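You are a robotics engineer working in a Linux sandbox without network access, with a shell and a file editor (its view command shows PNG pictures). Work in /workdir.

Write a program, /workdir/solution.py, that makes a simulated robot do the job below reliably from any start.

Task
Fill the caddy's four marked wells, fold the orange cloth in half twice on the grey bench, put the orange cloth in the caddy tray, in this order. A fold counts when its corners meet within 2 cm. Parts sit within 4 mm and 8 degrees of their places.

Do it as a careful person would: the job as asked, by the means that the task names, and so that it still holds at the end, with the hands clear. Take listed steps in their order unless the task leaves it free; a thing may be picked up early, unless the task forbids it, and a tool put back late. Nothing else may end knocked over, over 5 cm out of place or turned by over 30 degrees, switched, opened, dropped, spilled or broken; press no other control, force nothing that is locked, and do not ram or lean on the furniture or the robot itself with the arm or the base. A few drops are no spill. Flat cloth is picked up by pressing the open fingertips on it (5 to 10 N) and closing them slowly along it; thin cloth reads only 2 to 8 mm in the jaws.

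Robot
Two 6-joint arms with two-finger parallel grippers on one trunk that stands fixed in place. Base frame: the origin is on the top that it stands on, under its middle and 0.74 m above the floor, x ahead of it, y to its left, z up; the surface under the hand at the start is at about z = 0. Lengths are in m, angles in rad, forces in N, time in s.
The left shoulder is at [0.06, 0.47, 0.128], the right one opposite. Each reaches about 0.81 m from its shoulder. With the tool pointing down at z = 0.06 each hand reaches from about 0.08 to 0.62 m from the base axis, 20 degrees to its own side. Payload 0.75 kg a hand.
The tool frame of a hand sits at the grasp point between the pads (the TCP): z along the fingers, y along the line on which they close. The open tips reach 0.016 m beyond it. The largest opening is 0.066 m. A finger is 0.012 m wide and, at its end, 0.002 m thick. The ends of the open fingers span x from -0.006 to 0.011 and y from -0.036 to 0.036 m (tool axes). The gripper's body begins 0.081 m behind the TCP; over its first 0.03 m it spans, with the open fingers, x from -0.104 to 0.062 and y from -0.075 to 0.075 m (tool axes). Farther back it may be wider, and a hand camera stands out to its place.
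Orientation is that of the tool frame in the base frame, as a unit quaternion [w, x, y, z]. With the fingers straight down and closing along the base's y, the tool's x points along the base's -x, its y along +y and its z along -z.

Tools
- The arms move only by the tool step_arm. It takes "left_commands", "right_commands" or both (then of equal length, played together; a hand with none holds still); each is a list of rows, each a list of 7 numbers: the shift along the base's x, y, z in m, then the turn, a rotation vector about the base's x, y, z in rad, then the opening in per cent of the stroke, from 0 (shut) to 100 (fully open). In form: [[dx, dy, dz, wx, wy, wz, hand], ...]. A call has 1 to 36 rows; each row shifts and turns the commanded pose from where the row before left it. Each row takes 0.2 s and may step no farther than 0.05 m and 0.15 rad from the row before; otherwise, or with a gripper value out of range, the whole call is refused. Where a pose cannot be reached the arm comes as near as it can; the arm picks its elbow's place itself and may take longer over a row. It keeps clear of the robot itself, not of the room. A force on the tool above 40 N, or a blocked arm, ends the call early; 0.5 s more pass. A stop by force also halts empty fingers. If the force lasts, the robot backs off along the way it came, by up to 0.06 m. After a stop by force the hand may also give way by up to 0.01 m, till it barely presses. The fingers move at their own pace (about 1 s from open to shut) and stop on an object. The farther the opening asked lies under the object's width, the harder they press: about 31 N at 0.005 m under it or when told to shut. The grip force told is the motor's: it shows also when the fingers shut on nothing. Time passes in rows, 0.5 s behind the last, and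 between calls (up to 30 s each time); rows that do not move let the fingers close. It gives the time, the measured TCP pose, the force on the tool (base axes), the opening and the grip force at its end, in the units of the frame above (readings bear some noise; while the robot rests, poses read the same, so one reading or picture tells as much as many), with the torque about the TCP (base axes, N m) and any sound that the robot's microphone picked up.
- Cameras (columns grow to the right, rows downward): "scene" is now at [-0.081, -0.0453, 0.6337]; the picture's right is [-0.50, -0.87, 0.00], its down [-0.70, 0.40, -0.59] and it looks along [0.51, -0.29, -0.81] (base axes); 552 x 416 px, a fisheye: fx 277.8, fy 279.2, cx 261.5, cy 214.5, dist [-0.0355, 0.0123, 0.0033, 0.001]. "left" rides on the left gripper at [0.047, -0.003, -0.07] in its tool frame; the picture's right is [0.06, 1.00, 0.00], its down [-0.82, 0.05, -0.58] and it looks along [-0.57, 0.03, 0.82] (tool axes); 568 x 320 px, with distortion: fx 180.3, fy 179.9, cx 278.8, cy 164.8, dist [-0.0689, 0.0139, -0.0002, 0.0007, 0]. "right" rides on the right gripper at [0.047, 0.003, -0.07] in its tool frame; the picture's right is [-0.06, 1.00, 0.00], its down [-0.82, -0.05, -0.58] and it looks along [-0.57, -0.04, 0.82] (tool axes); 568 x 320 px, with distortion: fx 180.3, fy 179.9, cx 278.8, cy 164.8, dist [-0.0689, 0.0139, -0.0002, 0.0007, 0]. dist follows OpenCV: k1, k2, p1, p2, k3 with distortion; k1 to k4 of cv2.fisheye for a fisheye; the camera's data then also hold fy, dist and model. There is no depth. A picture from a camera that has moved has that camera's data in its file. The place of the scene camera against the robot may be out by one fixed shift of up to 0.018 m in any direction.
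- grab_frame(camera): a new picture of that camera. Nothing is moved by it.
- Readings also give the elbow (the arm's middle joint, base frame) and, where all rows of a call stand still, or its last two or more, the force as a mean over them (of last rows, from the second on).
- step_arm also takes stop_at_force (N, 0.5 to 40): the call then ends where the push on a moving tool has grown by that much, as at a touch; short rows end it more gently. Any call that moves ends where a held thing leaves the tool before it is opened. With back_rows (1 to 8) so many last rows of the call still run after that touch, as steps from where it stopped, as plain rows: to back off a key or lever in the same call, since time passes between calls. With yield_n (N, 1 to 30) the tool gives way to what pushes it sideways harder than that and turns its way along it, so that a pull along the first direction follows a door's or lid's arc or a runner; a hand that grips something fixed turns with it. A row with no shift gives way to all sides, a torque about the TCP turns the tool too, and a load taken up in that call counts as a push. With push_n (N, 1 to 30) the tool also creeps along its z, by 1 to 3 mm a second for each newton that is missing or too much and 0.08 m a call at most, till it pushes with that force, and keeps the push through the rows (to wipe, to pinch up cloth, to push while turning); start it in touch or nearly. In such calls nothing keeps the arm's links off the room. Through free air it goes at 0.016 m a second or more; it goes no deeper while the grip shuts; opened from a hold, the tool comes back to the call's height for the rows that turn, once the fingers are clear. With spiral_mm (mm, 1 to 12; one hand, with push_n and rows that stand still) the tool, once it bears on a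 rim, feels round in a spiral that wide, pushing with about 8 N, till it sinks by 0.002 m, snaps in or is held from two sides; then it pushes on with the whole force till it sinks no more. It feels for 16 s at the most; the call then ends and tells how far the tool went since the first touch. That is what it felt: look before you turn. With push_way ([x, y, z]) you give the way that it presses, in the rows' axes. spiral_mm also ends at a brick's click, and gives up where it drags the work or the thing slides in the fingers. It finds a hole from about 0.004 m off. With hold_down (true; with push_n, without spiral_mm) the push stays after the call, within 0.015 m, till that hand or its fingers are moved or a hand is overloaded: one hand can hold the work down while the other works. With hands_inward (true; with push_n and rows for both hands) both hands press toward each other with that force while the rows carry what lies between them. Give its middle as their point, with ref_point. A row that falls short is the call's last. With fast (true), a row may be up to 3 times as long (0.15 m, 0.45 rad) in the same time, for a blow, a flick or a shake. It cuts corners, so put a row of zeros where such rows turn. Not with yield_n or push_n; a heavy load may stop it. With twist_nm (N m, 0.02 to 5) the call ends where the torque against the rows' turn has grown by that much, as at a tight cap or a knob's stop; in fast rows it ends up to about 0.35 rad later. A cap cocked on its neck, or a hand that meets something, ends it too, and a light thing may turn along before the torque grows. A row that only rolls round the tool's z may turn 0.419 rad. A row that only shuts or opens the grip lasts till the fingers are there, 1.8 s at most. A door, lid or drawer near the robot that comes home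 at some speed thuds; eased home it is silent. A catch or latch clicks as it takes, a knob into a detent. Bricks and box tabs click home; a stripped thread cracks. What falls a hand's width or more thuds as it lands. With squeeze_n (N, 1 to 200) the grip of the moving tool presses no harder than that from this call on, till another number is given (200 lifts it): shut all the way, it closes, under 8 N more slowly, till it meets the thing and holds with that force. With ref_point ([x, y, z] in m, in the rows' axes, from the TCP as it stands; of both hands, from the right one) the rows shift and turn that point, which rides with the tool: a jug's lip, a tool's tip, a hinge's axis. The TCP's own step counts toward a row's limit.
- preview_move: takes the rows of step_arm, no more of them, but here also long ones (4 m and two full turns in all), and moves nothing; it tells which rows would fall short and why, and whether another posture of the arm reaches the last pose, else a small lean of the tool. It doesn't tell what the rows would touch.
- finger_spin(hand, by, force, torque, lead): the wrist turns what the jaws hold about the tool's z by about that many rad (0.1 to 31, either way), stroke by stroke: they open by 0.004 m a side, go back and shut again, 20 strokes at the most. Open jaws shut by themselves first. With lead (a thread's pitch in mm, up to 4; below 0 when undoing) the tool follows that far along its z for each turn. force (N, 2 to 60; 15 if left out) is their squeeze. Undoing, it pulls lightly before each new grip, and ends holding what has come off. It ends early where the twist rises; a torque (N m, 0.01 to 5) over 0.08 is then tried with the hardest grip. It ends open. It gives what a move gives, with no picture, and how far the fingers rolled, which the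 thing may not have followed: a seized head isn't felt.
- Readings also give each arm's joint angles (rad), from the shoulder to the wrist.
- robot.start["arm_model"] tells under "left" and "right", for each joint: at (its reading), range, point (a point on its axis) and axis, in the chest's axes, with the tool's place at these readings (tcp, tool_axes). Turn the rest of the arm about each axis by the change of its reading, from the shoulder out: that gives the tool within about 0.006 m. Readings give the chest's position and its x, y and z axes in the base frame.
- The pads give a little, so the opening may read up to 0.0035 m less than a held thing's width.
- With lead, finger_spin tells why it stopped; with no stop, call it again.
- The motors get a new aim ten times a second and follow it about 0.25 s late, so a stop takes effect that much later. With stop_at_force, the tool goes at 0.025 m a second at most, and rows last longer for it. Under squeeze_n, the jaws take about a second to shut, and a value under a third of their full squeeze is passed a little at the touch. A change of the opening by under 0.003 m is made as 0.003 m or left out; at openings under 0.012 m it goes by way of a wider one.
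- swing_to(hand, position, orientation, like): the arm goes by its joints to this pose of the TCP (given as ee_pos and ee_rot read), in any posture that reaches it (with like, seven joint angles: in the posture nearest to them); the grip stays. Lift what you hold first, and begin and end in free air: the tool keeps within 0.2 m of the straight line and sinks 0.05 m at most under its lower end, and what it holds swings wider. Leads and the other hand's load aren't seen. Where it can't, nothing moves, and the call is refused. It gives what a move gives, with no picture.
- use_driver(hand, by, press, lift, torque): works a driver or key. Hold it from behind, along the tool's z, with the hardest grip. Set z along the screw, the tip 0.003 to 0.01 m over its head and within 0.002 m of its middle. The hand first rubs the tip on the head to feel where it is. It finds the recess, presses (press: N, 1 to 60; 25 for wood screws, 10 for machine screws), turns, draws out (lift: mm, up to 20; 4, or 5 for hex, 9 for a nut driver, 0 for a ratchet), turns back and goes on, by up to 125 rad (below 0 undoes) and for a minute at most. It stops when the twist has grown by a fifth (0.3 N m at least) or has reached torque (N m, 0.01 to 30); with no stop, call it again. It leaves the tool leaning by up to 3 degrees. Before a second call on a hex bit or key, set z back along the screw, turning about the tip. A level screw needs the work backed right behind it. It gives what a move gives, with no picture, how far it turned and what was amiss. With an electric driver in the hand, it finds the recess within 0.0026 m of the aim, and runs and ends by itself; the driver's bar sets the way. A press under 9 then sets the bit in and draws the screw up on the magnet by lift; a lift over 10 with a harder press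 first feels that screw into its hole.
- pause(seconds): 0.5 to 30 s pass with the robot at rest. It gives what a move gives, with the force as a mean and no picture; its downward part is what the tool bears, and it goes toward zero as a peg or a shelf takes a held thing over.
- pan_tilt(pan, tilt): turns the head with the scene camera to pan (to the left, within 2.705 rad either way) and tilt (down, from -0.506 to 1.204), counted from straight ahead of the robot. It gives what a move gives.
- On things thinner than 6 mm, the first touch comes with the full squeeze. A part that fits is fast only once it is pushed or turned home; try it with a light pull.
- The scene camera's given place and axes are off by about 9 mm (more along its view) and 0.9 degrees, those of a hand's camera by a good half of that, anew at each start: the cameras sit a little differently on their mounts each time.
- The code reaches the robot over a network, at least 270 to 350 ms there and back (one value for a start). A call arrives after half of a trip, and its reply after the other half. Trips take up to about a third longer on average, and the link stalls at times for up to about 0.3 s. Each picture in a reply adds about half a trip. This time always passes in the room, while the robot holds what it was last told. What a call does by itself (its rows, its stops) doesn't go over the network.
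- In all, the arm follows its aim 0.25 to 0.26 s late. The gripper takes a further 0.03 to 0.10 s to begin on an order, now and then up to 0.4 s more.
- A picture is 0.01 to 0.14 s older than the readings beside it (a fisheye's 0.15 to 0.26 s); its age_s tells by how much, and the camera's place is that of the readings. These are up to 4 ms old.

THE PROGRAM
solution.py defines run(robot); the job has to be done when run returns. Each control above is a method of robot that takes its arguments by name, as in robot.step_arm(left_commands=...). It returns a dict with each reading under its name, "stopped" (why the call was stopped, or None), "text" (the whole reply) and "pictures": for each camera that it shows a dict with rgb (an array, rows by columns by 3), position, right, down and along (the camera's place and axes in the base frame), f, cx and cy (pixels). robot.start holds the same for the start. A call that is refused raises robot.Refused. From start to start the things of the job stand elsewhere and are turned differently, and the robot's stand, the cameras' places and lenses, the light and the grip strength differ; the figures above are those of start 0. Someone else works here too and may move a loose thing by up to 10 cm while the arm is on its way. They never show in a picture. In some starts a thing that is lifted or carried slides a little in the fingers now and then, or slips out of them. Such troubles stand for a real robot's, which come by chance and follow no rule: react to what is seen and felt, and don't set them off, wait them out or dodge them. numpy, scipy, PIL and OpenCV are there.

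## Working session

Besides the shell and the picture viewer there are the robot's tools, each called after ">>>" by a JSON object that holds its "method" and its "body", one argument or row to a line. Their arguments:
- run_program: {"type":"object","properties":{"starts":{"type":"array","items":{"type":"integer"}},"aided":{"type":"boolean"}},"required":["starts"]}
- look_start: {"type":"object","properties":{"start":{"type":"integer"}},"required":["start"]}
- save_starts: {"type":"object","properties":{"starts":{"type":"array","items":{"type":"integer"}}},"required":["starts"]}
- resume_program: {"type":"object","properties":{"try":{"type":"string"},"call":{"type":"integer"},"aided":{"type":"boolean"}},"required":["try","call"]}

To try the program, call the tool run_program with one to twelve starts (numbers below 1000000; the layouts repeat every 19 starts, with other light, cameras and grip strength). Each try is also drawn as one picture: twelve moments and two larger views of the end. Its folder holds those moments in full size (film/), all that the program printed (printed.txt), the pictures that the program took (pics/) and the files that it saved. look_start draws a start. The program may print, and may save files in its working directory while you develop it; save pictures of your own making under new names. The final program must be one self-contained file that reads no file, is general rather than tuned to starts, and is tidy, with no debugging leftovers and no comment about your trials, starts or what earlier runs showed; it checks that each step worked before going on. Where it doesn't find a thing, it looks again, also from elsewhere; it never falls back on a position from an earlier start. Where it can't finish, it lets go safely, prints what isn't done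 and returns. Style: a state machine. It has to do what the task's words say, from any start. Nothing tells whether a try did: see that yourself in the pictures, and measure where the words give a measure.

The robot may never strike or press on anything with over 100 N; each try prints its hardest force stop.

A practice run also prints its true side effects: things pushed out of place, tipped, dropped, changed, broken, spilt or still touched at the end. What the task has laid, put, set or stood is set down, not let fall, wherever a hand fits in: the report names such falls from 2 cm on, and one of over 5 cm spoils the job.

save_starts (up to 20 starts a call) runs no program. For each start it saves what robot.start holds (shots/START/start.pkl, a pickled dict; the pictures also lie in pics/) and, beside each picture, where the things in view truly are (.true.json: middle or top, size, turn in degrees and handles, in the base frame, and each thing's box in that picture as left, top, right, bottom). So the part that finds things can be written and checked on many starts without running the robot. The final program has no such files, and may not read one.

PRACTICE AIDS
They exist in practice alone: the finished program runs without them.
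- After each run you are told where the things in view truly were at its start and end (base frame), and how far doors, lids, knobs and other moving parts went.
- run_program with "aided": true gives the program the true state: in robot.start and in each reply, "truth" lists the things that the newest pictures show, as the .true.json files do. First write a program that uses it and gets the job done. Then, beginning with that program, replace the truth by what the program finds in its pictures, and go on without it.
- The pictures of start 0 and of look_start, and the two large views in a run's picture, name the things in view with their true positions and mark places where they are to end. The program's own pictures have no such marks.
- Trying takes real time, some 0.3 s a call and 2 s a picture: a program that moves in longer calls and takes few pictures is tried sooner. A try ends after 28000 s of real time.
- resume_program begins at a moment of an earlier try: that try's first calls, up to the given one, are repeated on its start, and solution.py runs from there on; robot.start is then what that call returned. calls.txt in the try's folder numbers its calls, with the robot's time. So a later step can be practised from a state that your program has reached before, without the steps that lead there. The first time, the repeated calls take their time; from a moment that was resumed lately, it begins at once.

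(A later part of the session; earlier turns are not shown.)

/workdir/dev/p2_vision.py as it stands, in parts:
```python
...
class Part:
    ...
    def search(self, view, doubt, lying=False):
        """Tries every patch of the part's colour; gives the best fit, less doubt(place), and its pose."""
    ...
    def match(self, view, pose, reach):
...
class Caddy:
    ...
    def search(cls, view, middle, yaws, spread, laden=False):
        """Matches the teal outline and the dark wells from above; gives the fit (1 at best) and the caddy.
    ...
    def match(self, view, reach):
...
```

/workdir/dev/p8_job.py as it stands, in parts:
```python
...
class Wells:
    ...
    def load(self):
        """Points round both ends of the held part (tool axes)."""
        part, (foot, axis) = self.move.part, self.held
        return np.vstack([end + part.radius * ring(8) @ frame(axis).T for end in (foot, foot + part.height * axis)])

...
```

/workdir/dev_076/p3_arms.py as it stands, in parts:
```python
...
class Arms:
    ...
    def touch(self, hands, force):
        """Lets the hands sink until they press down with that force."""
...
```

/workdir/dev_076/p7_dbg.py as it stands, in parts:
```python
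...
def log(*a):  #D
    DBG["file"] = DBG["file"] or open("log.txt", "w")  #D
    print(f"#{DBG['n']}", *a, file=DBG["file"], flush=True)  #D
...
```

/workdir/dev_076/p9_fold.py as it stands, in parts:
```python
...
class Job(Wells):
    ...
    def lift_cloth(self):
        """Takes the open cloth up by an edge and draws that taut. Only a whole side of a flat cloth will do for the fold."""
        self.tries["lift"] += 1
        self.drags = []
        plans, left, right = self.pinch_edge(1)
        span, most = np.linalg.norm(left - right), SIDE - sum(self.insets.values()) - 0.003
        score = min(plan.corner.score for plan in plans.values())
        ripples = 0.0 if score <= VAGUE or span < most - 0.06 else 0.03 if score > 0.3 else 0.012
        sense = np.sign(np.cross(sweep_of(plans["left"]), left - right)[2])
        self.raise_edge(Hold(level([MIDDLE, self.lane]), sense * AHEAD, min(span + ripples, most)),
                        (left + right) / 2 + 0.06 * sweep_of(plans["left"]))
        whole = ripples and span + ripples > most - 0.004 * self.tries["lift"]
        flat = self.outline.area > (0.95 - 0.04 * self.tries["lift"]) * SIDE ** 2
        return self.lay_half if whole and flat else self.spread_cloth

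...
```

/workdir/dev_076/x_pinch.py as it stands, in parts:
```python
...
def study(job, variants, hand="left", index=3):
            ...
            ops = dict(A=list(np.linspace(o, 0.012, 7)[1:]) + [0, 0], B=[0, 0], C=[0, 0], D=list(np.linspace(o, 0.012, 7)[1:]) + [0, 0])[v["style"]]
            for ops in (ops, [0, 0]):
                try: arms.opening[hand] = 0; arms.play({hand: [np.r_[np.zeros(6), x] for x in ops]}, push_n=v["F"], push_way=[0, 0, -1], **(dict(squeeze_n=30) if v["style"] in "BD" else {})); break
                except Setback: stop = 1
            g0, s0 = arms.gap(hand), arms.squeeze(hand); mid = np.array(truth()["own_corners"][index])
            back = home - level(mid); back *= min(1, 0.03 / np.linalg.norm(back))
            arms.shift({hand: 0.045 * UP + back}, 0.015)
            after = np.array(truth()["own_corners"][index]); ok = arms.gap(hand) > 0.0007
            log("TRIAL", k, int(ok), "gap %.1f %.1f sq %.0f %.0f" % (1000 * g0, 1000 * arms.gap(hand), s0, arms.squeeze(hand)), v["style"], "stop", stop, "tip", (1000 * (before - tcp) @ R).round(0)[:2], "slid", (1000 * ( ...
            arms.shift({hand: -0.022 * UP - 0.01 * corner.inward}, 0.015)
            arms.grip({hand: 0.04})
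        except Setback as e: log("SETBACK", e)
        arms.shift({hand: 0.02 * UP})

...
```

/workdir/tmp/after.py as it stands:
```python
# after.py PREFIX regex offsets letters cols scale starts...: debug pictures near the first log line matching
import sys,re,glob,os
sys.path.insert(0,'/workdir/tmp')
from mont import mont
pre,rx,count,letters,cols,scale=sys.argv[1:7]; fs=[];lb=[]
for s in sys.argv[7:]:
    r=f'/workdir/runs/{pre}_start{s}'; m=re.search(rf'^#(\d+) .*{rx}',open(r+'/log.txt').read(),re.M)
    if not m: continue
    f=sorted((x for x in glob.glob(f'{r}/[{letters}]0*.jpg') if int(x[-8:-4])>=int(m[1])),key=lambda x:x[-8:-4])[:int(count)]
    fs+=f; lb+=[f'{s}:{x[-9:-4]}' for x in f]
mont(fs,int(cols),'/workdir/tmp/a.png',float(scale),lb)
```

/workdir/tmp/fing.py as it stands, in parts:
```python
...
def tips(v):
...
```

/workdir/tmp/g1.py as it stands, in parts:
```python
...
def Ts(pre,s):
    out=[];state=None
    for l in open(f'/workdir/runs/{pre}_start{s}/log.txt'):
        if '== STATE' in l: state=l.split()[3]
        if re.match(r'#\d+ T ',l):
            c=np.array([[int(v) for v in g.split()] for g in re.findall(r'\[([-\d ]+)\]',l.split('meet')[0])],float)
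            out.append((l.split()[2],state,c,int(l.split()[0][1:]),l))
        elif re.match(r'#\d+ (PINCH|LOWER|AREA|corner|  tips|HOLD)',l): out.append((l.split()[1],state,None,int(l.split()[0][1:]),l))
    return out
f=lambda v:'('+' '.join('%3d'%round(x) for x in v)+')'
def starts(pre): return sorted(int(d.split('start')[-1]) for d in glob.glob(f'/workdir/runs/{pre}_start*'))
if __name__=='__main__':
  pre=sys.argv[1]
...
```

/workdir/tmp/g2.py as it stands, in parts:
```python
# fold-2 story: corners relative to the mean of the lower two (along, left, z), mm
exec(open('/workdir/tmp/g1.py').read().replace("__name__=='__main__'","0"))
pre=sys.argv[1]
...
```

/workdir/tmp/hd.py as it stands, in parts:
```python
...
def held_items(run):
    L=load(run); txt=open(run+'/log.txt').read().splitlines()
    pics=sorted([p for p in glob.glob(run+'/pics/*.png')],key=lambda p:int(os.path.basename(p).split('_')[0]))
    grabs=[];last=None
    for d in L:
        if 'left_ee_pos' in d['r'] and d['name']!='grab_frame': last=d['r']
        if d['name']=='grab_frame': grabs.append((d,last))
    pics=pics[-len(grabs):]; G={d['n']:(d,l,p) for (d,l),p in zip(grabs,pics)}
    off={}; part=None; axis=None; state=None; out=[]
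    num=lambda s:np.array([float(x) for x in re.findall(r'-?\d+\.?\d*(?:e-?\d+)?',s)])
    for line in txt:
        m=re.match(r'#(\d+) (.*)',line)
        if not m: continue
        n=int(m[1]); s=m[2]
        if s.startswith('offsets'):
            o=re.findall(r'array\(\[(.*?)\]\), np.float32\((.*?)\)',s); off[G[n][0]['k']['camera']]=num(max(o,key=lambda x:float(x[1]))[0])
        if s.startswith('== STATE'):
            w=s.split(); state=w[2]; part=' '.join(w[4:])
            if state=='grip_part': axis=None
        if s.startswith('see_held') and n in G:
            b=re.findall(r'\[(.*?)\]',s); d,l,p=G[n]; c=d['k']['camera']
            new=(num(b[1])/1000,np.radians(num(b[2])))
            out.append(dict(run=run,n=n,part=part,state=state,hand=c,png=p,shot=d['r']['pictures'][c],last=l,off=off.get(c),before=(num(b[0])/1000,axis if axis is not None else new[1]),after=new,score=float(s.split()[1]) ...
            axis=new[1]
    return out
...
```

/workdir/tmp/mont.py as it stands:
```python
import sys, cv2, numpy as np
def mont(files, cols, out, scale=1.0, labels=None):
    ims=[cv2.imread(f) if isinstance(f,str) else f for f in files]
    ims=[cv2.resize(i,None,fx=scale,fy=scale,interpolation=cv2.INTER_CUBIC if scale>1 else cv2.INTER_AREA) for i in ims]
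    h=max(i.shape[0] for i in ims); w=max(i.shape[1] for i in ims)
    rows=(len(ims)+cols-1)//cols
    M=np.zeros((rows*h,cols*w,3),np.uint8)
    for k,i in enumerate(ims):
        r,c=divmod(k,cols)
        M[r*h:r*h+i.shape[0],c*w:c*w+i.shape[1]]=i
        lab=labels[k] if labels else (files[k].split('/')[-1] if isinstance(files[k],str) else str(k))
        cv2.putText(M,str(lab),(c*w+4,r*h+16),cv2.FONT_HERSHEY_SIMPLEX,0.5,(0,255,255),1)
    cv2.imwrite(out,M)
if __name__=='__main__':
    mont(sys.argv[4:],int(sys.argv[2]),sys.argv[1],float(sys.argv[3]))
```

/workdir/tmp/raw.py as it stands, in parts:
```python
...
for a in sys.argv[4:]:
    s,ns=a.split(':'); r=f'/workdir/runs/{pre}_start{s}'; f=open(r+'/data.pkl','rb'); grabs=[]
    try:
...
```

```bash
cd /workdir; cat tmp/h3.txt | awk '{print}' | python -c "
import sys,re
L=sys.stdin.read().splitlines(); print(len(L))
for l in L:
    v=[float(x) for x in re.findall(r'\[(.*?)\]',l)[0].split()]
    if max(map(abs,v))>1.0: print(l)
"; for s in 1 16; do grep -nE 'STATE (lift_cloth|lay_half|close_fold)' runs/076_start$s/log.txt | tail -3; done; awk '/STATE lift_cloth/{n++} n==2' runs/076_start1/log.txt | cut -c1-230 | sed -n '1,75p'
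```

```text
129
031_start12 151 air d 0.79 [-0.   1.1  0. ] 1.4 0.1
031_start13 76 swab  1.06 [-0.7 -0.7 -1.4] 0.3 0.1
031_start13 113 air d 0.89 [-0.4 -0.9 -1.1] 0.5 0.2
031_start14 158 swab  0.95 [ 0.6  1.3 -0.4] 0.6 0.2
031_start14 177 swab  1.01 [1.1 1.7 0.2] 0.8 0.2
031_start14 198 swab  0.63 [1.1 2.2 0.6] 0.7 4.9
031_start14 221 swab  0.92 [1.4 2.4 0.8] 1.1 4.7
031_start14 242 swab  0.95 [ 1.2  2.4 -0.1] 1.0 5.4
031_start14 264 swab  0.9 [2.  2.6 0.6] 1.4 0.1
031_start17 144 swab  1.04 [ 0.8  2.2 -0.4] 0.8 0.2
031_start3 57 swab  0.78 [ 1.1  2.2 -0.9] 0.8 4.6
031_start3 77 swab  0.98 [ 1.7  3.7 -0.5] 1.6 5.2
031_start3 176 swab  0.93 [ 0.9 -1.2 -1.4] 0.2 0.2
031_start3 214 spray 0.82 [ 0.1 -0.5 -1.6] 0.1 0.2
031_start8 84 lens  0.8 [ 0.   1.2 -0.1] 0.6 2.3
039_start1 46 lens  0.38 [4.7 7.4 1.4] 10.5 1.6
039_start12 151 air d 0.84 [0.3 1.1 0.2] 1.3 0.2
039_start14 136 swab  0.94 [0.9 1.4 0.1] 0.7 0.2
039_start14 157 swab  1.01 [ 0.4  1.2 -0. ] 0.5 0.2
039_start17 149 swab  1.0 [ 1.   2.1 -0.4] 0.5 0.2
039_start2 77 swab  1.03 [ 0.1 -0.5 -1.1] 0.2 0.2
039_start3 28 air d 0.77 [-0.5 -1.4 -1.2] 1.0 0.2
039_start3 68 swab  0.96 [ 1.4  3.2 -0.8] 1.3 5.5
039_start3 89 swab  0.93 [ 1.2  2.5 -0.9] 0.9 5.5
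039_start3 110 swab  0.9 [ 0.6  3.7 -2. ] 0.9 5.2
039_start3 164 spray 0.84 [ 0.7 -0.9 -1.5] 0.3 0.2
064_start1 18 spray 0.56 [1.1 0.  0.2] 0.4 5.2
064_start11 112 swab  1.03 [ 0.6  1.7 -0.1] 0.6 0.2
064_start13 82 swab  0.98 [ 0.8  1.5 -0.9] 0.9 0.2
064_start13 104 swab  0.97 [ 1.   1.4 -0.4] 1.0 0.2
064_start3 61 swab  0.56 [ 1.  -2.3 -0. ] 10.2 5.4
064_start4 25 spray 0.56 [ 1.3  0.4 -0.6] 0.5 5.1
064_start6 59 lens  0.79 [-0.3 -1.3 -0.5] 0.7 2.3
064_start8 106 swab  0.99 [-1.1 -0.  -0.4] 0.3 0.2
064_start9 22 spray 0.69 [ 1.5 -0.1 -0.5] 0.7 5.2
064_start9 111 air d 0.79 [ 1.3  0.1 -0.5] 0.5 0.2
076_start1 50 lens  0.38 [ 0.9 -0.3 -1.4] 0.8 1.5
076_start12 47 spray 0.6 [1.2 1.3 0.4] 1.4 5.2
076_start16 94 swab  1.0 [ 1.   1.1 -0.1] 0.4 0.2
076_start5 50 lens  0.53 [ 1.   0.1 -1.2] 0.4 1.9
076_start9 92 swab  1.06 [ 1.2  0.1 -0.6] 0.2 0.2
373:#169 == STATE lift_cloth 333.2 air duster
424:#188 == STATE lay_half 368.8 air duster
438:#192 == STATE close_fold 379.2 air duster
725:#305 == STATE lift_cloth 558.6 air duster
771:#322 == STATE lay_half 585.1 air duster
785:#326 == STATE close_fold 595.6 air duster
#169 == STATE lift_cloth 333.2 air duster
#170    move left [ 0.2224 -0.0341  0.1168] lag [16.1 14.  -8.8] [ 2.3 -0.1  7.3] F [-4.0, 27.7, -9.3] 0.066 0.1
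#170    move right [ 0.4405 -0.0146  0.1159] lag [ 14.4 -14.   12.7] [-1.8  2.1  3.7] F [3.2, -7.4, 10.2] 0.066 0.1
#171 TRUTH 0.98 [ 0.215 -0.031  0.009  0.48  -0.01   0.009  0.468  0.262  0.001  0.198  0.235  0.001]
#172 TRUTH 0.98 [ 0.215 -0.031  0.009  0.48  -0.01   0.009  0.468  0.262  0.001  0.198  0.235  0.001]
#173    move left [ 0.2392 -0.0319  0.0418] lag [-17.6 -12.1  12.2] [-0.9 -0.6 -6.8] F [-0.4, -0.9, 3.4] 0.066 0.1
#173    move right [ 0.4577 -0.0084  0.0409] lag [-16.7  12.   -6.5] [ 1.5  0.3 -3.4] F [0.7, 0.7, 2.4] 0.066 0.1
#174 TRUTH 0.98 [ 0.215 -0.031  0.009  0.48  -0.01   0.009  0.468  0.262  0.001  0.198  0.235  0.001]
#174 corner left 0.71 0.64 [ 0.2148 -0.0386  0.    ] off [-1.  1.  0.] vis -0.5 used -0.3 true (0, array([0, 8, 9]))
#175 TRUTH 0.98 [ 0.215 -0.031  0.009  0.48  -0.01   0.009  0.468  0.262  0.001  0.198  0.235  0.001]
#175 corner right 0.73 0.85 [ 0.4819 -0.0138  0.    ] off [-11.   1.   0.] vis -1.5 used -1.2 true (1, array([-2,  4,  9]))
#175 T before 0.98 0.012 [215 -31   9] [480 -10   9] [468 262   1] [198 235   1] meet []
#176    move left [ 0.2366 -0.0314  0.0238] lag [-0.6  0.3  0.1] [-0.1 -0.  -0.5] F [0.5, -1.5, 3.6] 0.0598 0.0
#176    move right [ 0.4608 -0.0115  0.0229] lag [-3.3  0.9 -6.9] [-0.2  0.2 -0.2] F [4.1, 6.9, 2.6] 0.06 0.1
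#176    settle [array([ 0.6, -0.3, -0.1]), array([ 3.3, -0.9,  6.9])]
#177    move left [ 0.2371 -0.0318  0.0238] lag [-0.7  1.2 -1.5] [ 0.1 -0.  -0.4] F [-1.6, 4.5, 0.8] 0.0598 0.0
#177    move right [ 0.464  -0.0125  0.0297] lag [ -3.2  -1.7 -11.6] [-0.6  0.5 -0.3] F [-7.1, -9.2, -2.3] 0.06 0.1
#177    settle [array([ 0.2, -0.8,  1.5]), array([-0. ,  2.7,  4.8])]
#178    move left [ 0.2373 -0.0326  0.0253] lag [-0.8  2.1 -3.2] [ 0.1 -0.  -0.4] F [-2.5, 11.6, 0.0] 0.0598 0.1
#178    move right [ 0.464  -0.0098  0.0345] lag [-1.4 -2.3 -8.3] [-0.3  0.3 -0.3] F [-8.2, -10.8, -1.5] 0.06 0.0
#178    settle [array([ 0.1, -0.9,  1.7]), array([-1.8,  0.6, -3.3])]
#179    grip left 0.0602 0.8 [ 0.2372 -0.0326  0.016 ] [-0.7, 1.1, 8.2]
#179    grip right 0.06 0.1 [ 0.4634 -0.0101  0.0219] [0.1, 1.5, 4.9]
#180    grip left 0.0602 1.5 [ 0.2372 -0.0327  0.016 ] [-0.8, -1.3, 10.8]
#180    grip right 0.0604 0.6 [ 0.4643 -0.009   0.0154] [1.7, 4.1, 12.4]
#181    grip left 0.0604 0.7 [ 0.2372 -0.0327  0.0159] [-0.2, -1.5, 11.0]
#181    grip right 0.0604 0.8 [ 0.4643 -0.0091  0.0154] [6.1, 7.7, 10.0]
#182    grip left 0.0602 0.1 [ 0.2372 -0.033   0.0192] [0.1, -5.3, 11.9]
#182    grip right 0.0605 1.2 [ 0.4642 -0.0103  0.0182] [4.1, 6.7, 12.0]
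#183    grip left 0.059 0.0 [ 0.2397 -0.0336  0.0167] [-4.0, 14.6, 9.1]
#183    grip right 0.0597 0.0 [ 0.465  -0.0064  0.0179] [-10.3, -13.6, 7.0]
#184    grip left 0.0585 0.2 [ 0.2394 -0.0332  0.0157] [1.5, -3.9, 11.5]
#184    grip right 0.0597 0.1 [ 0.4656 -0.007   0.0153] [7.4, 10.0, 10.5]
#184 level left [np.float64(3.0), np.float64(0.5)] -0.6 miss 0.042 y_z 0.034
#184 level right [np.float64(4.0), np.float64(3.6)] 1.0 miss 0.006 y_z -0.026
#184 touch left [-2.5 -2.   1.5]
#184 touch right [ 4.8 -4.1  2.2]
#185    grip left 0.002 24.6 [ 0.2368 -0.008   0.0156] [4.2, -12.1, 11.0]
#185    grip right 0.0031 6.7 [0.4633 0.0203 0.0159] [-11.7, -14.1, 8.9]
#186    grip left 0.002 24.1 [ 0.2368 -0.0078  0.0157] [3.0, -10.9, 9.6]
#186    grip right 0.0031 7.1 [0.4633 0.0204 0.0159] [-10.1, -13.1, 9.4]
#186 closed left [-2.2 23.5  1.3] 0.002
#186 closed right [  4.9 -31.6   2.2] 0.0031
#187    move left [0.235  0.0119 0.0426] lag [ -0.3   4.8 -10.4] [1.  0.2 0.1] F [4.3, -12.6, -4.2] 0.0019 24.1
#187    move right [0.4615 0.0402 0.0429] lag [ -5.   -3.7 -26.1] [-1.6  1.4 -0.2] F [13.6, 20.0, -1.9] 0.0031 7.3
#187 T peeled 0.85 0.039 [216  22  39] [462  41  16] [469 263   1] [198 235   1] meet []
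#187 PINCH 237 {'left': np.float64(0.02009682600581849), 'right': np.float64(0.0036206333709995)} [np.float64(0.64), np.float64(0.85)]
#187 HOLD left 0.0019 24.1 (0, array([-18,   4,  23]))
#187 HOLD right 0.0031 7.3 (1, array([-3,  2, 13]))
#188    move left [0.3482 0.2231 0.1962] lag [-3.3 -2.2 -0.6] [ 0.8  2.8 -0.4] F [0.2, -3.2, -4.6] 0.0019 24.3
#188    move right [ 0.3482 -0.0231  0.1962] lag [ 0.8  7.8 -3.9] [-3.  -0.3  0.1] F [7.5, 12.3, 1.3] 0.0031 7.4
#188 == STATE lay_half 368.8 air duster
#189    move left [0.19   0.2231 0.3062] lag [ 1.1 -2.6  7.6] [ 0.3  0.9 -0.1] F [4.6, -11.2, 6.2] 0.0019 24.2
#189    move right [ 0.19   -0.0231  0.3062] lag [-0.7  7.2  2.1] [-1.4 -0.7  0. ] F [3.6, 19.0, 7.8] 0.0031 6.5
#189 HOLD left 0.0019 24.2 (0, array([-1, 15, 26]))
#189 HOLD right 0.0031 6.5 (1, array([-1,  1, 11]))
#189 T hang 0.09 0.324 [190 237 324] [188 -16 303] [205 -23  51] [179 244  60] meet []
#190    move left [0.37   0.2231 0.0662] lag [-4.  -2.1 -0. ] [-0.3  0.5 -0.8] F [8.1, -9.8, -1.6] 0.0019 23.9
#190    move right [ 0.37   -0.0231  0.0662] lag [-6.8  1.4 -1.1] [-0.4  0.8  0.2] F [10.6, 18.9, -1.6] 0.0031 6.9
#190 T short 0.49 0.076 [367 233  76] [362 -21  60] [317 -49   5] [295 221  13] meet []
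#190 HOLD left 0.0019 23.9 (0, array([ 1, 11, 26]))
#190 HOLD right 0.0031 6.9 (1, array([-1,  2, 11]))
#191 TRUTH 0.49 [ 0.367  0.233  0.076  0.362 -0.021  0.06   0.317 -0.049  0.005  0.295  0.221  0.013]
#192 TRUTH 0.49 [ 0.367  0.233  0.076  0.362 -0.021  0.06   0.317 -0.049  0.005  0.295  0.221  0.013]
#192 LOWER 2 [(np.float64(0.57), array([0.2933, 0.2237, 0.    ]), (3, array([ 2, -3, 13]))), (np.float64(0.91), array([ 0.3166, -0.0504,  0.    ]), (2, array([0, 1, 5])))]
#192 == STATE close_fold 379.2 air duster
#193    move left [0.3265 0.2108 0.0562] lag [ 0.6 -1.1  1.1] [-0.   0.2  0.2] F [7.3, -12.3, -2.2] 0.0019 24.2
#193    move right [ 0.3474 -0.0345  0.0562] lag [-2.3  1.   2.7] [ 0.2 -0.2 -0.4] F [9.2, 18.2, -1.7] 0.0031 6.9
#193    settle [array([-0.6,  1.1, -1.1]), array([ 2.2, -1.1, -2.7])]
#194    move left [0.3259 0.2118 0.0552] lag [ 0.2 -1.   1.7] [-0.   0.1  0.2] F [7.5, -11.0, -1.6] 0.0019 23.7
#194    move right [ 0.3496 -0.0356  0.0536] lag [-5.1  3.1  5.5] [ 0.4 -0.2  0.6] F [6.6, 16.6, -0.6] 0.0031 7.1
#194    settle [array([ 0.4, -0. , -0.7]), array([ 2.8, -2.1, -2.8])]
#195    move left [0.3263 0.2118 0.0545] lag [-0.1 -1.1  2.2] [-0.   0.1  0.2] F [7.9, -11.8, -0.9] 0.0019 23.4
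#195    move right [ 0.3525 -0.0377  0.0507] lag [-7.5  4.8  6.5] [ 0.7 -0.2  0.7] F [5.4, 17.0, -0.6] 0.0031 6.7
#195    settle [array([ 0.3,  0.1, -0.5]), array([ 2.3, -1.8, -0.9])]
```

```bash
cd /workdir; cat > tmp/g3.py <<'E'
# fold 1 per hand: grip mode, sighting error, tip against the true lower corner, result
exec(open('/workdir/tmp/g1.py').read().replace("__name__=='__main__'","0"))
arr=lambda s:[np.array([float(x) for x in g.replace(',',' ').split()]) for g in re.findall(r'array\(\[(.*?)\]\)',s)]
print('start hand gap | corner-tip@hang | hanglen | sight err(out) touch(out) closed | tip-lower@down (al,lat,z) | upper-lower: down opened lifted ironed | z ironed | lower moved opened')
for pre in sys.argv[1:]:
  for s in starts(pre):
    L=Ts(pre,s); raw=open(f'/workdir/runs/{pre}_start{s}/log.txt').read().splitlines()
    for i in [i for i,x in enumerate(L) if x[0]=='FOLD1']:
        j=max(k for k in range(i) if L[k][0]=='hang'); c=L[j][2]; o=np.argsort(-c[:,2]); up=sorted(o[:2],key=lambda k:-c[k,1]); c=L[i][2]; lo=sorted(o[2:],key=lambda k:-c[k,1])
        left=(c[lo[0]]-c[lo[1]])*[1,1,0]; left/=np.linalg.norm(left); sg=-np.sign(c[lo,0].mean()-365); along=np.cross(left,[0,0,1])*sg; R=np.array([along,left,[0,0,1]])
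        d=max(k for k in range(i) if L[k][0]=='down'); tips=arr(L[d+1][4])[:2]; w=max(k for k in range(d) if L[k][0]=='LOWER'); low=arr(L[w][4])
        rows={x[0]:x[2] for x in L[d:i+4][::-1] if x[2] is not None}
        p=max(k for k in range(j) if L[k][0]=='PINCH'); b=max(k for k in range(p) if L[k][0]=='before'); cb=L[b][2]
        for h,hand in enumerate(('left','right')):
            H=L[j-2+h][4]; gap=float(H.split()[3]); rel=arr(H)[0]; tipz=L[j][2][up[h],2]-rel[2]
            inward=(cb[lo].mean(0)-cb[up].mean(0))*[1,1,0]; inward/=np.linalg.norm(inward)
            cl=[x for x in L[b-2:b] if hand in x[4]][0][4]; err=arr(cl)[0]@inward
            n0=L[b][3]; t=[l for l in raw if re.match(r'#\d+ touch '+hand,l) and int(l.split()[0][1:])>n0][0]; t=np.array(re.findall(r'\[(.*?)\]',t)[0].split(),float)
            q=[l for l in raw if re.match(r'#\d+ closed '+hand,l) and int(l.split()[0][1:])>n0][0]; q=np.array(re.findall(r'\[(.*?)\]',q)[0].split(),float); sn=np.sign(q[1])
            bias=low[2*h+1]*[1,1,0]; tip=R@(1000*tips[h]+bias-rows['down'][lo[h]]*[1,1,0])
            u=lambda t:R@(rows[t][up[h]]-rows[t][lo[h]])
            print('%2d'%s,hand[0],'%.1f'%(1000*gap),f(R@rel),'len %3d'%(tipz-L[j][2][lo[h],2]),'| bite %3d'%(35-err+sn*t[1]),'(%3d %3d %3d)'%(-err,sn*t[1],sn*q[1]),'|',f(tip),'|',' '.join('%4d'%u(t)[0] for t in('down','opened','FOLD1','FOLD1p') if t in rows),'| z %2d %2d'%(rows['FOLD1'][up[h],2],rows.get('FOLD1p',rows['FOLD1'])[up[h],2]),'| %3d'%((rows['opened'][lo[h]]-rows['down'][lo[h]])@along), '| zb %2d %2d'%(cb[up[h],2],rows['down'][lo[h],2]))
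E
python tmp/g3.py 076 064
```

```text
start hand gap | corner-tip@hang | hanglen | sight err(out) touch(out) closed | tip-lower@down (al,lat,z) | upper-lower: down opened lifted ironed | z ironed | lower moved opened
 1 l 1.9 ( -1  15  26) len 238 | bite  25 ( -7  -2  23) | ( 27  -9  13) |   23  -26  -26  -25 | z  5  5 |   2 | zb  9 10
 1 r 3.1 ( -1   1  11) len 241 | bite  34 ( -4   4  31) | ( 26  13  14) |   24   24   21   -1 | z 10 10 | -28 | zb  9  5
 2 l 2.2 ( -6  24   7) len 247 | bite  29 ( -3  -2  22) | ( 28  -9  15) |   26    9   10    7 | z  5  5 |   0 | zb  1 10
 2 r 2.0 (  1   3  -3) len 253 | bite  39 (  0   4  30) | ( 30   9  16) |   29   -1   -1   -1 | z  1  1 |   0 | zb  5  4
 5 l 2.0 ( -3  19   1) len 241 | bite  35 (  1   0  21) | ( 18 -24  13) |   13  -21  -21  -21 | z  2  2 |   1 | zb  1 16
 5 r 2.0 ( 20  -5  16) len 250 | bite  28 ( -4  -2  21) | ( 32  26  11) |   36   14   14   14 | z 16 16 | -13 | zb  9  1
 7 l 1.7 (-11  16   8) len 241 | bite  35 (  1  -1  25) | ( 40 -18  15) |   28   13   14   12 | z  8  7 |   3 | zb 10  7
 7 r 1.9 ( -3 -22  -1) len 250 | bite  36 (  1   0  18) | ( 36  25  15) |   33    5    6    0 | z 10  6 |  -6 | zb  2  1
 9 l 2.2 ( -5  21   0) len 240 | bite  34 (  0   0  21) | ( 29 -25  14) |   23   -6   -6  -17 | z  3  1 |   0 | zb  1  4
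 9 r 1.8 (  1 -27  -4) len 272 | bite  28 ( -1  -4  12) | ( 29  12  15) |   19   10   10    9 | z  4  1 |   0 | zb 10  1
11 l 2.4 (  0  13  12) len 236 | bite  32 ( -1  -1  23) | ( 36  -8  14) |   29    9    8    6 | z 13 10 |   2 | zb  4 12
11 r 1.9 ( -6   2   0) len 247 | bite  35 (  0   0  25) | ( 26  25  15) |   24    7    8    7 | z  3  3 | -36 | zb  3  6
12 l 2.4 (-13   5   6) len 234 | bite  39 (  5   0  25) | ( 26 -18  14) |   32    4    4   -7 | z  8  2 |   0 | zb  1  1
12 r 1.9 ( -3 -23  17) len 248 | bite  36 (  0   1  23) | ( 26  42  20) |   18   -6   -7   -5 | z 14 16 |  -3 | zb  7 10
16 l 2.3 (  3  25  14) len 231 | bite  29 ( -4   0  25) | ( 34  -9  15) |   27   -6   -6  -16 | z 13 14 |  -2 | zb 11 14
16 r 2.3 (  7 -11  11) len 239 | bite  30 ( -7   2  24) | ( 29  22  16) |   21   66   44   37 | z  4  1 | -31 | zb  5  5
17 l 7.4 (  2  13   0) len 250 | bite  30 ( -3   0  28) | ( 36 -15  14) |   25   11   11    5 | z  9  5 |   0 | zb  1  9
17 r 2.1 ( -9 -12   2) len 233 | bite  44 (  7   1  19) | ( 25  22  12) |   20   -9   -9   -9 | z  4  1 |  -1 | zb  1  1
18 l 2.2 ( -3  27   2) len 247 | bite  30 ( -2  -2  22) | ( 31  -4  16) |   30    1    1   -2 | z  4  4 |  -2 | zb  4  1
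18 r 2.2 ( -2 -12  19) len 236 | bite  33 (  0   0  21) | ( 25  24  16) |   23  -12  -12  -16 | z 15 13 |  -6 | zb 10  8
 0 l 1.9 ( -2  11  11) len 234 | bite  37 (  0   2  30) | ( 26 -22  15) |   26    9    9    7 | z  4  4 |   0 | zb  1  5
 0 r 2.2 (  1 -24   1) len 247 | bite  35 ( -1   1  20) | ( 24  25  15) |   25   -3   -3   -3 | z  2  3 |  -4 | zb  3  1
 1 l 2.4 ( -4  18  21) len 229 | bite  39 (  2   2  30) | ( 36 -14  14) |   35    3    3    2 | z  9 13 |   0 | zb  1  6
 1 r 1.9 (-10 -10   8) len 245 | bite  38 (  6  -3  23) | ( 23  28  16) |    8   35   28   25 | z  3  5 | -29 | zb  1  1
 2 l 2.0 (-14   4 -14) len 223 | bite  38 (  2   0  23) | ( 34 -14  16) |   26   25   25   25 | z  3  3 |   0 | zb  1  6
 2 r 2.0 (  0 -15  -2) len 246 | bite  38 (  1   2  30) | ( 27  14  16) |   26   -6   -6   -7 | z  1  1 |  -2 | zb  1  1
 3 l 2.2 (  2  23  -4) len 249 | bite  37 (  3   0  23) | ( 19 -23  14) |   18    6    6    8 | z  3  3 |   0 | zb  1  7
 3 r 2.1 (  3 -19   5) len 249 | bite  21 (-12  -1  20) | ( 26  29  12) |   15   11   11   11 | z 11 11 | -18 | zb  9  9
 4 l 3.4 ( -1  22  13) len 235 | bite  34 ( -1   1  25) | ( 24 -17  16) |   19   -1   -1   -3 | z 12 14 | -11 | zb 13 14
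 4 r 2.2 ( -4 -18  -2) len 245 | bite  37 (  1   0  23) | ( 23  16  17) |   21    1    1    1 | z  3  3 |  -8 | zb  1  1
 6 l 2.2 ( -4   7   3) len 235 | bite  37 (  0   3  29) | ( 27 -25  15) |   27    1    3    0 | z  7  7 |   0 | zb  1  6
 6 r 2.5 ( -5 -11   9) len 228 | bite  40 (  2   3  23) | ( 26  26  14) |   26   14    9    6 | z 12 12 |  -5 | zb  2  1
 8 l 2.3 (  0  15  -3) len 245 | bite  31 ( -1  -1  24) | ( 28 -22  13) |   25   10   10  -10 | z  4  2 |   0 | zb  1  1
 8 r 1.9 (  4 -12   8) len 233 | bite  32 ( -1   0  20) | ( 28  26  14) |   29   11   12    5 | z 19 15 |   0 | zb  1  3
 9 l 5.0 ( -7   3  19) len 244 | bite  35 ( -3   4  31) | ( 25 -19  13) |   22  -22  -22  -22 | z  8  7 |   0 | zb  3  7
 9 r 2.0 (-11 -20  -9) len 247 | bite  30 ( -4   0  22) | ( 23  19  15) |   13   -1   -1   -1 | z  6  7 |  -3 | zb  2  1
10 l 1.9 ( -2  -1  13) len 228 | bite  40 (  0   4  31) | ( 25 -21  14) |   26    8    9    8 | z  8 12 |  -3 | zb  1  6
10 r 1.9 (  1 -12  18) len 254 | bite  30 ( -3  -1  21) | ( 21  15  16) |   18   -9  -10  -10 | z  3  2 |  -5 | zb  5  2
13 l 2.5 ( -2  -1  15) len 230 | bite  38 (  0   3  30) | ( 32 -26  15) |   32    6    6    6 | z 17 16 |   0 | zb  1  6
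13 r 2.2 ( -3 -11  -2) len 249 | bite  37 (  4  -2  22) | ( 25  20  15) |   21   12    9    0 | z  4  3 |  -3 | zb  1  1
```

```bash
cd /workdir; cat > tmp/g4.py <<'E'
# fold 2, left hand
exec(open('/workdir/tmp/g1.py').read().replace("__name__=='__main__'","0"))
arr=lambda s:[np.array([float(x) for x in g.replace(',',' ').split()]) for g in re.findall(r'array\(\[(.*?)\]\)',s)]
for pre in sys.argv[1:]:
  for s in starts(pre):
    L=Ts(pre,s); raw=open(f'/workdir/runs/{pre}_start{s}/log.txt').read().splitlines()
    for i in [i for i,x in enumerate(L) if x[0]=='FOLD2']:
        j=max(k for k in range(i) if L[k][0]=='before'); cb=L[j][2]; o=np.argsort(cb[:,0]); near=list(o[:2]); far=list(o[2:])
        h=max(k for k in range(j) if L[k][0]=='hang'); top=set(np.argsort(-L[h][2][:,2])[:2])
        a1,b1=sorted(near,key=lambda k:k in top); a0,b0=sorted(far,key=lambda k:k in top)
        cl=[np.array(re.findall(r'\[(.*?)\]',x[4])[0].split(),float)*1000 for x in L[j-2:j]]; n0=L[j][3]
        nxt=lambda key:[l for l in raw if re.match(r'#\d+ '+key,l) and int(l.split()[0][1:])>n0][0]
        vec=lambda l:np.array(re.findall(r'\[(.*?)\]',l)[0].split(),float)
        d=max(k for k in range(i) if L[k][0]=='down'); tips=[1000*t for t in arr(L[d+1][4])[:2]]; w=max(k for k in range(d) if L[k][0]=='LOWER'); low=arr(L[w][4]); cd=L[d][2]
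        pe=[x for x in L[j:] if x[0]=='peeled'][0]; H=[x for x in L[j:] if x[0]=='HOLD']; up=[x for x in L[j:] if x[0]=='up'][0][2]
        tipup=None
        for x in H[2:3]:
            k=int(re.search(r'\((\d), array',x[4])[1]); tipup=up[k]-arr(x[4])[0]
        print('--%2d'%s,'seen W %3d'%np.linalg.norm(cl[0]-cl[1]),'a1-seen',f(cb[a1]-cl[0]),'b1-seen',f(cb[b1]-cl[0]),'touch',f(vec(nxt('touch left'))),'closed',f(vec(nxt('closed left'))),'gap %.1f %.1f'%(1000*float(H[2][4].split()[3]),1000*float(H[3][4].split()[3])),'| up a1',f(up[a1]-tipup),'b1',f(up[b1]-tipup))
        t=1000*low[0]; print('     low n',L[w][4].split()[2],'W %3d'%(1000*np.linalg.norm(low[0]-low[2])),'dir %.0f'%np.degrees(np.arctan2((low[0]-low[2])[0],(low[0]-low[2])[1])),'a0-seen',f(cd[a0]-t),'b0-seen',f(cd[b0]-t),'tip-seen',f(tips[0]-t),'span %d'%np.linalg.norm(tips[0]-tips[1]),'a1-tip',f(cd[a1]-tips[0]),'b1-tip',f(cd[b1]-tips[0]),'end a1-tip',f(L[i][2][a1]-tips[0]),'b1',f(L[i][2][b1]-tips[0]))
E
python tmp/g4.py 076; python tmp/after.py 076 'T FOLD2' 1 w 3 0.8 1 2 5 7 9 11 16 17 18
```

```text
-- 1 seen W 128 a1-seen (  0  -5   4) b1-seen (  6  -3  10) touch (  2   0   4) closed ( -1  22   7) gap 3.1 2.9 | up a1 (  3   7  11) b1 (  5  13  18)
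     low n 2 W 152 dir -9 a0-seen ( 11 -32   8) b0-seen (  8  -5   6) tip-seen (-30 -46  23) span 73 a1-tip ( 11   7  16) b1-tip ( 14  13  19) end a1-tip ( 40  11 -17) b1 ( 42  39 -22)
-- 2 seen W 116 a1-seen (  6   4   4) b1-seen ( 26   6   1) touch ( -4   4   5) closed ( -6  26   8) gap 3.6 6.8 | up a1 (  4  26  -4) b1 (  6  29   9)
     low n 2 W 120 dir -15 a0-seen (  6  -5   9) b0-seen (  8  -5  13) tip-seen (-27 -41  20) span 60 a1-tip ( -4  20   2) b1-tip (  4  24  13) end a1-tip ( 32  37  -7) b1 ( 29  41  -7)
-- 5 seen W 124 a1-seen (  2  -6   9) b1-seen (  2   7   8) touch ( -1   1   0) closed ( -4  23   2) gap 2.9 2.9 | up a1 (  4  18   1) b1 (  1  30  22)
     low n 2 W 110 dir -5 a0-seen (  2  -5   1) b0-seen (  6   0  11) tip-seen (-36 -22  22) span 72 a1-tip (  3  16   4) b1-tip ( 13  29  22) end a1-tip ( 49  21  -2) b1 ( 62  25 -13)
-- 7 seen W 138 a1-seen (  0  -1   1) b1-seen ( 10   0   7) touch ( -1   1   0) closed ( -3  23   3) gap 3.8 4.2 | up a1 ( -4  19  -3) b1 (  3  15  22)
     low n 2 W 140 dir -8 a0-seen (  4  -2   7) b0-seen (  9 -14   7) tip-seen (-33 -32  22) span 86 a1-tip ( -2  19   3) b1-tip ( 16  16  21) end a1-tip ( 31  26  -1) b1 ( 42  26 -14)
-- 9 seen W 106 a1-seen (  3   4   2) b1-seen ( 12  21   1) touch ( -1   1   2) closed ( -5  26   5) gap 2.5 4.5 | up a1 (  2  18  11) b1 ( -6  33  16)
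     low n 1 W 100 dir 0 a0-seen (-12  32   1) b0-seen ( -8  23   3) tip-seen (-38 -26  20) span 49 a1-tip (  8  17  11) b1-tip (  8  35  17) end a1-tip ( 24  20 -14) b1 ( 41  39  -6)
--11 seen W 116 a1-seen ( -2   2   6) b1-seen ( 11  -2   3) touch ( -4   2  -1) closed ( -8  26   1) gap 3.0 2.7 | up a1 ( -4   7  16) b1 ( -4   9  25)
     low n 2 W 121 dir -7 a0-seen ( -8  11   8) b0-seen (  1   4  11) tip-seen (-33 -35  22) span 57 a1-tip (  4   9  11) b1-tip ( 10  12  17) end a1-tip ( 28  30 -12) b1 ( 34  35 -12)
--16 seen W 119 a1-seen ( -4   3   1) b1-seen ( -8 -25   3) touch ( -2   2  -3) closed ( -4  24   0) gap 7.2 2.7 | up a1 ( -7   9  -7) b1 ( -5  -3  -4)
     low n 2 W 100 dir -7 a0-seen ( -6   7   8) b0-seen (-23  14  19) tip-seen (-36 -19  20) span 72 a1-tip ( -9   9  -5) b1-tip ( -3  -2   0) end a1-tip (  6  23  -1) b1 ( 34  18  -5)
--17 seen W 146 a1-seen (-19 -18   1) b1-seen (-10   2   3) touch ( -5   2  -2) closed ( -8  16  -2) gap 4.8 2.7 | up a1 ( -6  -3  -7) b1 (-14  28  10)
     low n 2 W 143 dir -11 a0-seen ( -9   6   5) b0-seen ( -4   1   6) tip-seen (-31 -31  22) span 91 a1-tip (-11  -2  -9) b1-tip ( -9  32   8) end a1-tip ( 69  23 -10) b1 ( 61  49 -21)
--18 seen W 117 a1-seen (  2   6   6) b1-seen ( 21  23  14) touch (  0   2  -1) closed ( -2  23   2) gap 7.3 2.4 | up a1 (  0  18  -2) b1 ( 10  38  16)
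     low n 2 W 132 dir -3 a0-seen ( -5  -4   1) b0-seen (  2   0   7) tip-seen (-33 -37  22) span 66 a1-tip (-20  24  11) b1-tip ( 16  39   7) end a1-tip (  6  31  -4) b1 ( 19  46 -21)
```

View /workdir/tmp/a.png

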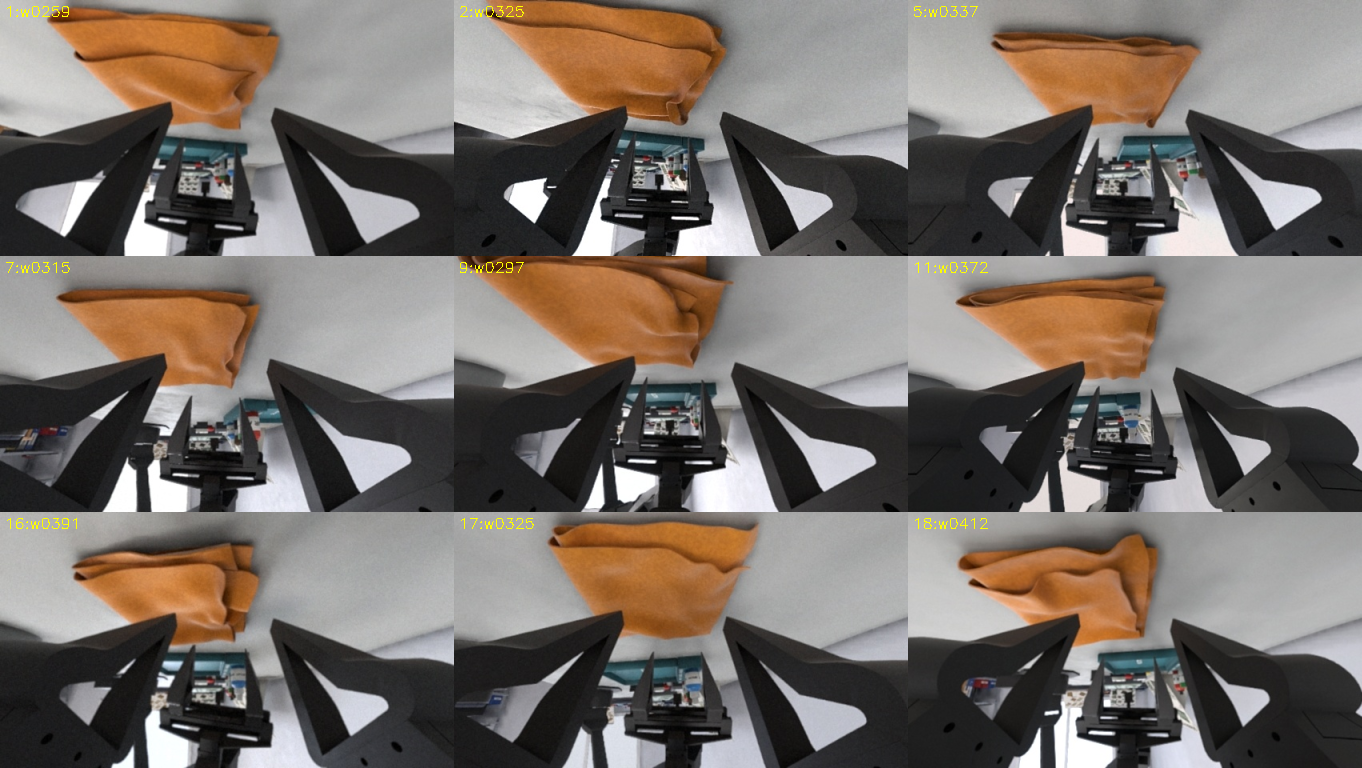

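```bash
cd /workdir; cat > tmp/g5.py <<'E'
# tilt found by level_jaws (as slope of the read jaw line along +x at true level) against what the iron did
exec(open('/workdir/tmp/g1.py').read().replace("__name__=='__main__'","0"))
import pickle
from scipy.spatial.transform import Rotation
for pre in sys.argv[1:]:
  for s in starts(pre):
    run=f'/workdir/runs/{pre}_start{s}'; D={}; fl=open(run+'/data.pkl','rb')
    try:
        while 1: d=pickle.load(fl); D[d['n']]=d
    except EOFError: pass
    def ax(n,h):
        while h+'_ee_rot' not in D[n]['r']: n-=1
        q=D[n]['r'][h+'_ee_rot']; return np.array(D[n]['r'][h+'_ee_pos']),Rotation.from_quat([*q[1:],q[0]]).as_matrix()
    raw=open(run+'/log.txt').read().splitlines(); L=Ts(pre,s); out={'left':[],'right':[]}
    ev=[(int(l.split()[0][1:]),l.split()[2]) for l in raw if re.match(r'#\d+ level ',l)]
    for h in out:
        items=[]
        for n,hh in ev:
            if hh==h: p,a=ax(n,h); y=a[:,1]*np.sign(a[0,1]); items.append((n,'P(%.2f %.2f a%.0f) %+.0f'%(p[0],p[1],np.degrees(np.arctan2(y[1],y[0])),1000*y[2])))
        for i,x in enumerate(L):
            if x[0]=='ironed':
                pr=L[i-1]; n=x[3]-1; p,a=ax(n,h); y=a[:,1]*np.sign(a[0,1]); k=np.argsort(np.linalg.norm(pr[2][:,:2]-1000*p[:2],axis=1)); k=k[0] if x[1]=='spread_cloth' else min(k[:2] if x[1]=='close_fold' else k,key=lambda k:pr[2][k,2])
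                p0,_=ax(pr[3],h); o=np.sign(p[0]-p0[0])
                items.append((n,'I%s(%.2f) out%+d %+.0f mv %d'%(x[1][0],p[0],o,1000*y[2],o*(x[2][k,0]-pr[2][k,0]))))
        print(s,h[0],' | '.join(t for _,t in sorted(items)))
E
python tmp/g5.py 076
```

```text
1 l P(0.34 0.21 a-54) +27 | Is(0.23) out-1 -43 mv 5 | P(0.24 -0.03 a-85) -34 | Ic(0.32) out-1 -48 mv -2 | P(0.23 0.11 a2) +95 | If(0.33) out+1 +87 mv -5
1 r P(0.15 0.07 a-54) +15 | Is(0.23) out-1 -45 mv -3 | P(0.47 -0.01 a-85) -26 | Ic(0.34) out-1 -40 mv 2 | P(0.23 0.02 a2) +6 | If(0.35) out+1 +73 mv -5 | P(0.33 0.00 a-81) -53
2 l P(0.42 0.21 a-15) +13 | Is(0.24) out-1 -43 mv 3 | P(0.24 -0.05 a-86) -37 | Ic(0.32) out-1 -36 mv -1 | P(0.22 0.08 a1) +12 | If(0.33) out+1 +18 mv -2
2 r P(0.36 -0.01 a-15) +11 | Is(0.23) out-1 -42 mv 2 | P(0.46 -0.03 a-86) -26 | Ic(0.33) out-1 -41 mv 0 | P(0.24 0.01 a0) +51 | If(0.35) out+1 +72 mv -2 | P(0.32 0.00 a-80) -60
5 l P(0.48 0.28 a-30) +20 | Is(0.23) out-1 -53 mv 6 | P(0.46 0.26 a7) -23 | Ic(0.40) out+1 +104 mv 0 | P(0.25 0.13 a1) +10 | P(0.23 0.11 a1) +16 | If(0.32) out+1 +86 mv -5
5 r P(0.37 0.08 a-30) -11 | Is(0.24) out-1 -57 mv -4 | P(0.50 0.03 a-9) -56 | Ic(0.39) out+1 +104 mv -3 | P(0.24 0.02 a1) -3 | P(0.25 0.03 a1) -7 | If(0.33) out+1 +78 mv -5 | P(0.43 -0.02 a87) +66
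7 l P(0.30 0.23 a-48) +22 | Is(0.24) out-1 -47 mv 0 | P(0.22 0.27 a-6) +23 | Ic(0.32) out-1 -36 mv -3 | P(0.22 0.17 a4) +43 | If(0.33) out+1 +77 mv -3
7 r P(0.14 0.09 a-47) +29 | Is(0.23) out-1 -58 mv 0 | P(0.20 0.06 a-6) +19 | Ic(0.32) out-1 -47 mv -1 | P(0.23 0.07 a5) +34 | If(0.34) out+1 +91 mv -2 | P(0.57 0.02 a-69) -38
9 l P(0.43 0.26 a-16) +12 | Is(0.23) out-1 -48 mv 3 | P(0.45 0.25 a6) -17 | Ic(0.41) out+1 +102 mv 4 | P(0.22 0.12 a-2) +45 | If(0.34) out+1 +93 mv -6
9 r P(0.36 0.04 a-16) +15 | Is(0.23) out-1 -47 mv -1 | P(0.48 0.03 a-9) -30 | Ic(0.42) out+1 +101 mv -4 | P(0.22 0.05 a-1) +19 | If(0.34) out+1 +73 mv -6 | P(0.29 0.00 a-83) -51
11 l P(0.37 0.12 a-26) -34 | Is(0.50) out+1 +106 mv -4 | P(0.45 0.14 a-44) -24 | Is(0.51) out+1 +105 mv -4 | P(0.30 0.21 a10) +16 | Ic(0.32) out-1 -40 mv 2 | P(0.23 0.13 a1) +9 | If(0.34) out+1 +87 mv -7
11 r P(0.30 -0.05 a-27) -50 | Is(0.50) out+1 +128 mv -4 | P(0.30 -0.03 a-44) -45 | Is(0.50) out+1 +116 mv 0 | P(0.35 -0.02 a9) -5 | Ic(0.34) out-1 -40 mv 42 | P(0.23 0.05 a0) +4 | If(0.34) out+1 +102 mv -7 | P(0.23 -0.02 a-82) -49
12 l P(0.31 0.23 a-44) +20 | P(0.32 0.22 a-41) +20 | Is(0.23) out-1 -48 mv 4 | P(0.21 0.27 a4) +35 | P(0.43 0.03 a-86) -52 | Is(0.57) out+1 +94 mv 0 | P(0.34 0.25 a6) +38 | Ic(0.34) out-1 -41 mv 2 | P(0.21 0.15 a3) +58
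12 r P(0.14 0.07 a-45) +0 | P(0.16 0.05 a-42) -5 | Is(0.23) out-1 -52 mv 2 | P(0.22 0.05 a4) -14 | P(0.24 0.03 a-87) -40 | Is(0.57) out+1 +343 mv 4 | P(0.36 0.03 a6) +2 | Ic(0.33) out-1 -43 mv 36 | P(0.23 0.06 a3) +0 | P(0.32 0.05 a85) +62
14 l 
14 r 
15 l 
15 r 
16 l P(0.33 0.23 a-49) +33 | P(0.34 0.21 a-49) +24 | Is(0.24) out-1 -49 mv 4 | P(0.20 0.25 a-10) +22 | P(0.45 0.24 a-6) -5 | Is(0.50) out+1 +110 mv 5 | P(0.27 0.20 a5) +26 | Ic(0.31) out-1 -37 mv -5 | P(0.23 0.13 a5) +61 | If(0.35) out+1 +84 mv -8
16 r P(0.16 0.08 a-49) +3 | P(0.17 0.07 a-49) -0 | Is(0.24) out-1 -55 mv 62 | P(0.16 0.03 a-10) -21 | P(0.43 0.04 a-6) -66 | Is(0.50) out+1 +152 mv 1 | P(0.29 -0.02 a4) -21 | Ic(0.32) out-1 -43 mv 58 | P(0.23 0.05 a4) -23 | If(0.36) out+1 +87 mv -8 | P(0.33 0.04 a-76) -66
17 l P(0.29 0.25 a-38) +9 | Is(0.23) out-1 -43 mv 0 | P(0.21 0.29 a-0) +5 | Ic(0.29) out-1 -47 mv -4 | P(0.24 0.18 a4) +13 | If(0.30) out+1 +79 mv 101
17 r P(0.16 0.07 a-38) +43 | Is(0.23) out-1 -48 mv 5 | P(0.22 0.06 a0) +24 | Ic(0.35) out-1 +85 mv 61 | P(0.23 0.07 a4) -0 | If(0.32) out+1 +100 mv 101 | P(0.24 0.03 a-75) -17
18 l P(0.42 0.10 a9) +28 | Is(0.24) out-1 -45 mv 3 | P(0.57 0.13 a-88) +20 | Is(0.23) out-1 -59 mv -1 | P(0.20 0.10 a-1) +22 | Is(0.24) out-1 -46 mv 7 | P(0.20 0.12 a-6) +19 | Is(0.23) out-1 -47 mv 1 | P(0.21 0.12 a-1) +15 | Ic(0.32) out-1 -39 mv -3 | P(0.21 0.01 a-1) +19 | If(0.34) out+1 +92 mv -6
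18 r P(0.45 -0.07 a9) +44 | Is(0.23) out-1 -56 mv 44 | P(0.35 0.07 a-72) +11 | Is(0.23) out-1 -42 mv 9 | P(0.20 -0.11 a-1) +17 | Is(0.23) out-1 -46 mv 12 | P(0.19 -0.09 a-5) +22 | Is(0.24) out-1 -42 mv 6 | P(0.21 -0.09 a-1) +20 | Ic(0.32) out-1 -33 mv 1 | P(0.21 -0.08 a-1) +15 | If(0.35) out+1 +88 mv -6 | P(0.37 -0.12 a-83) -41
```

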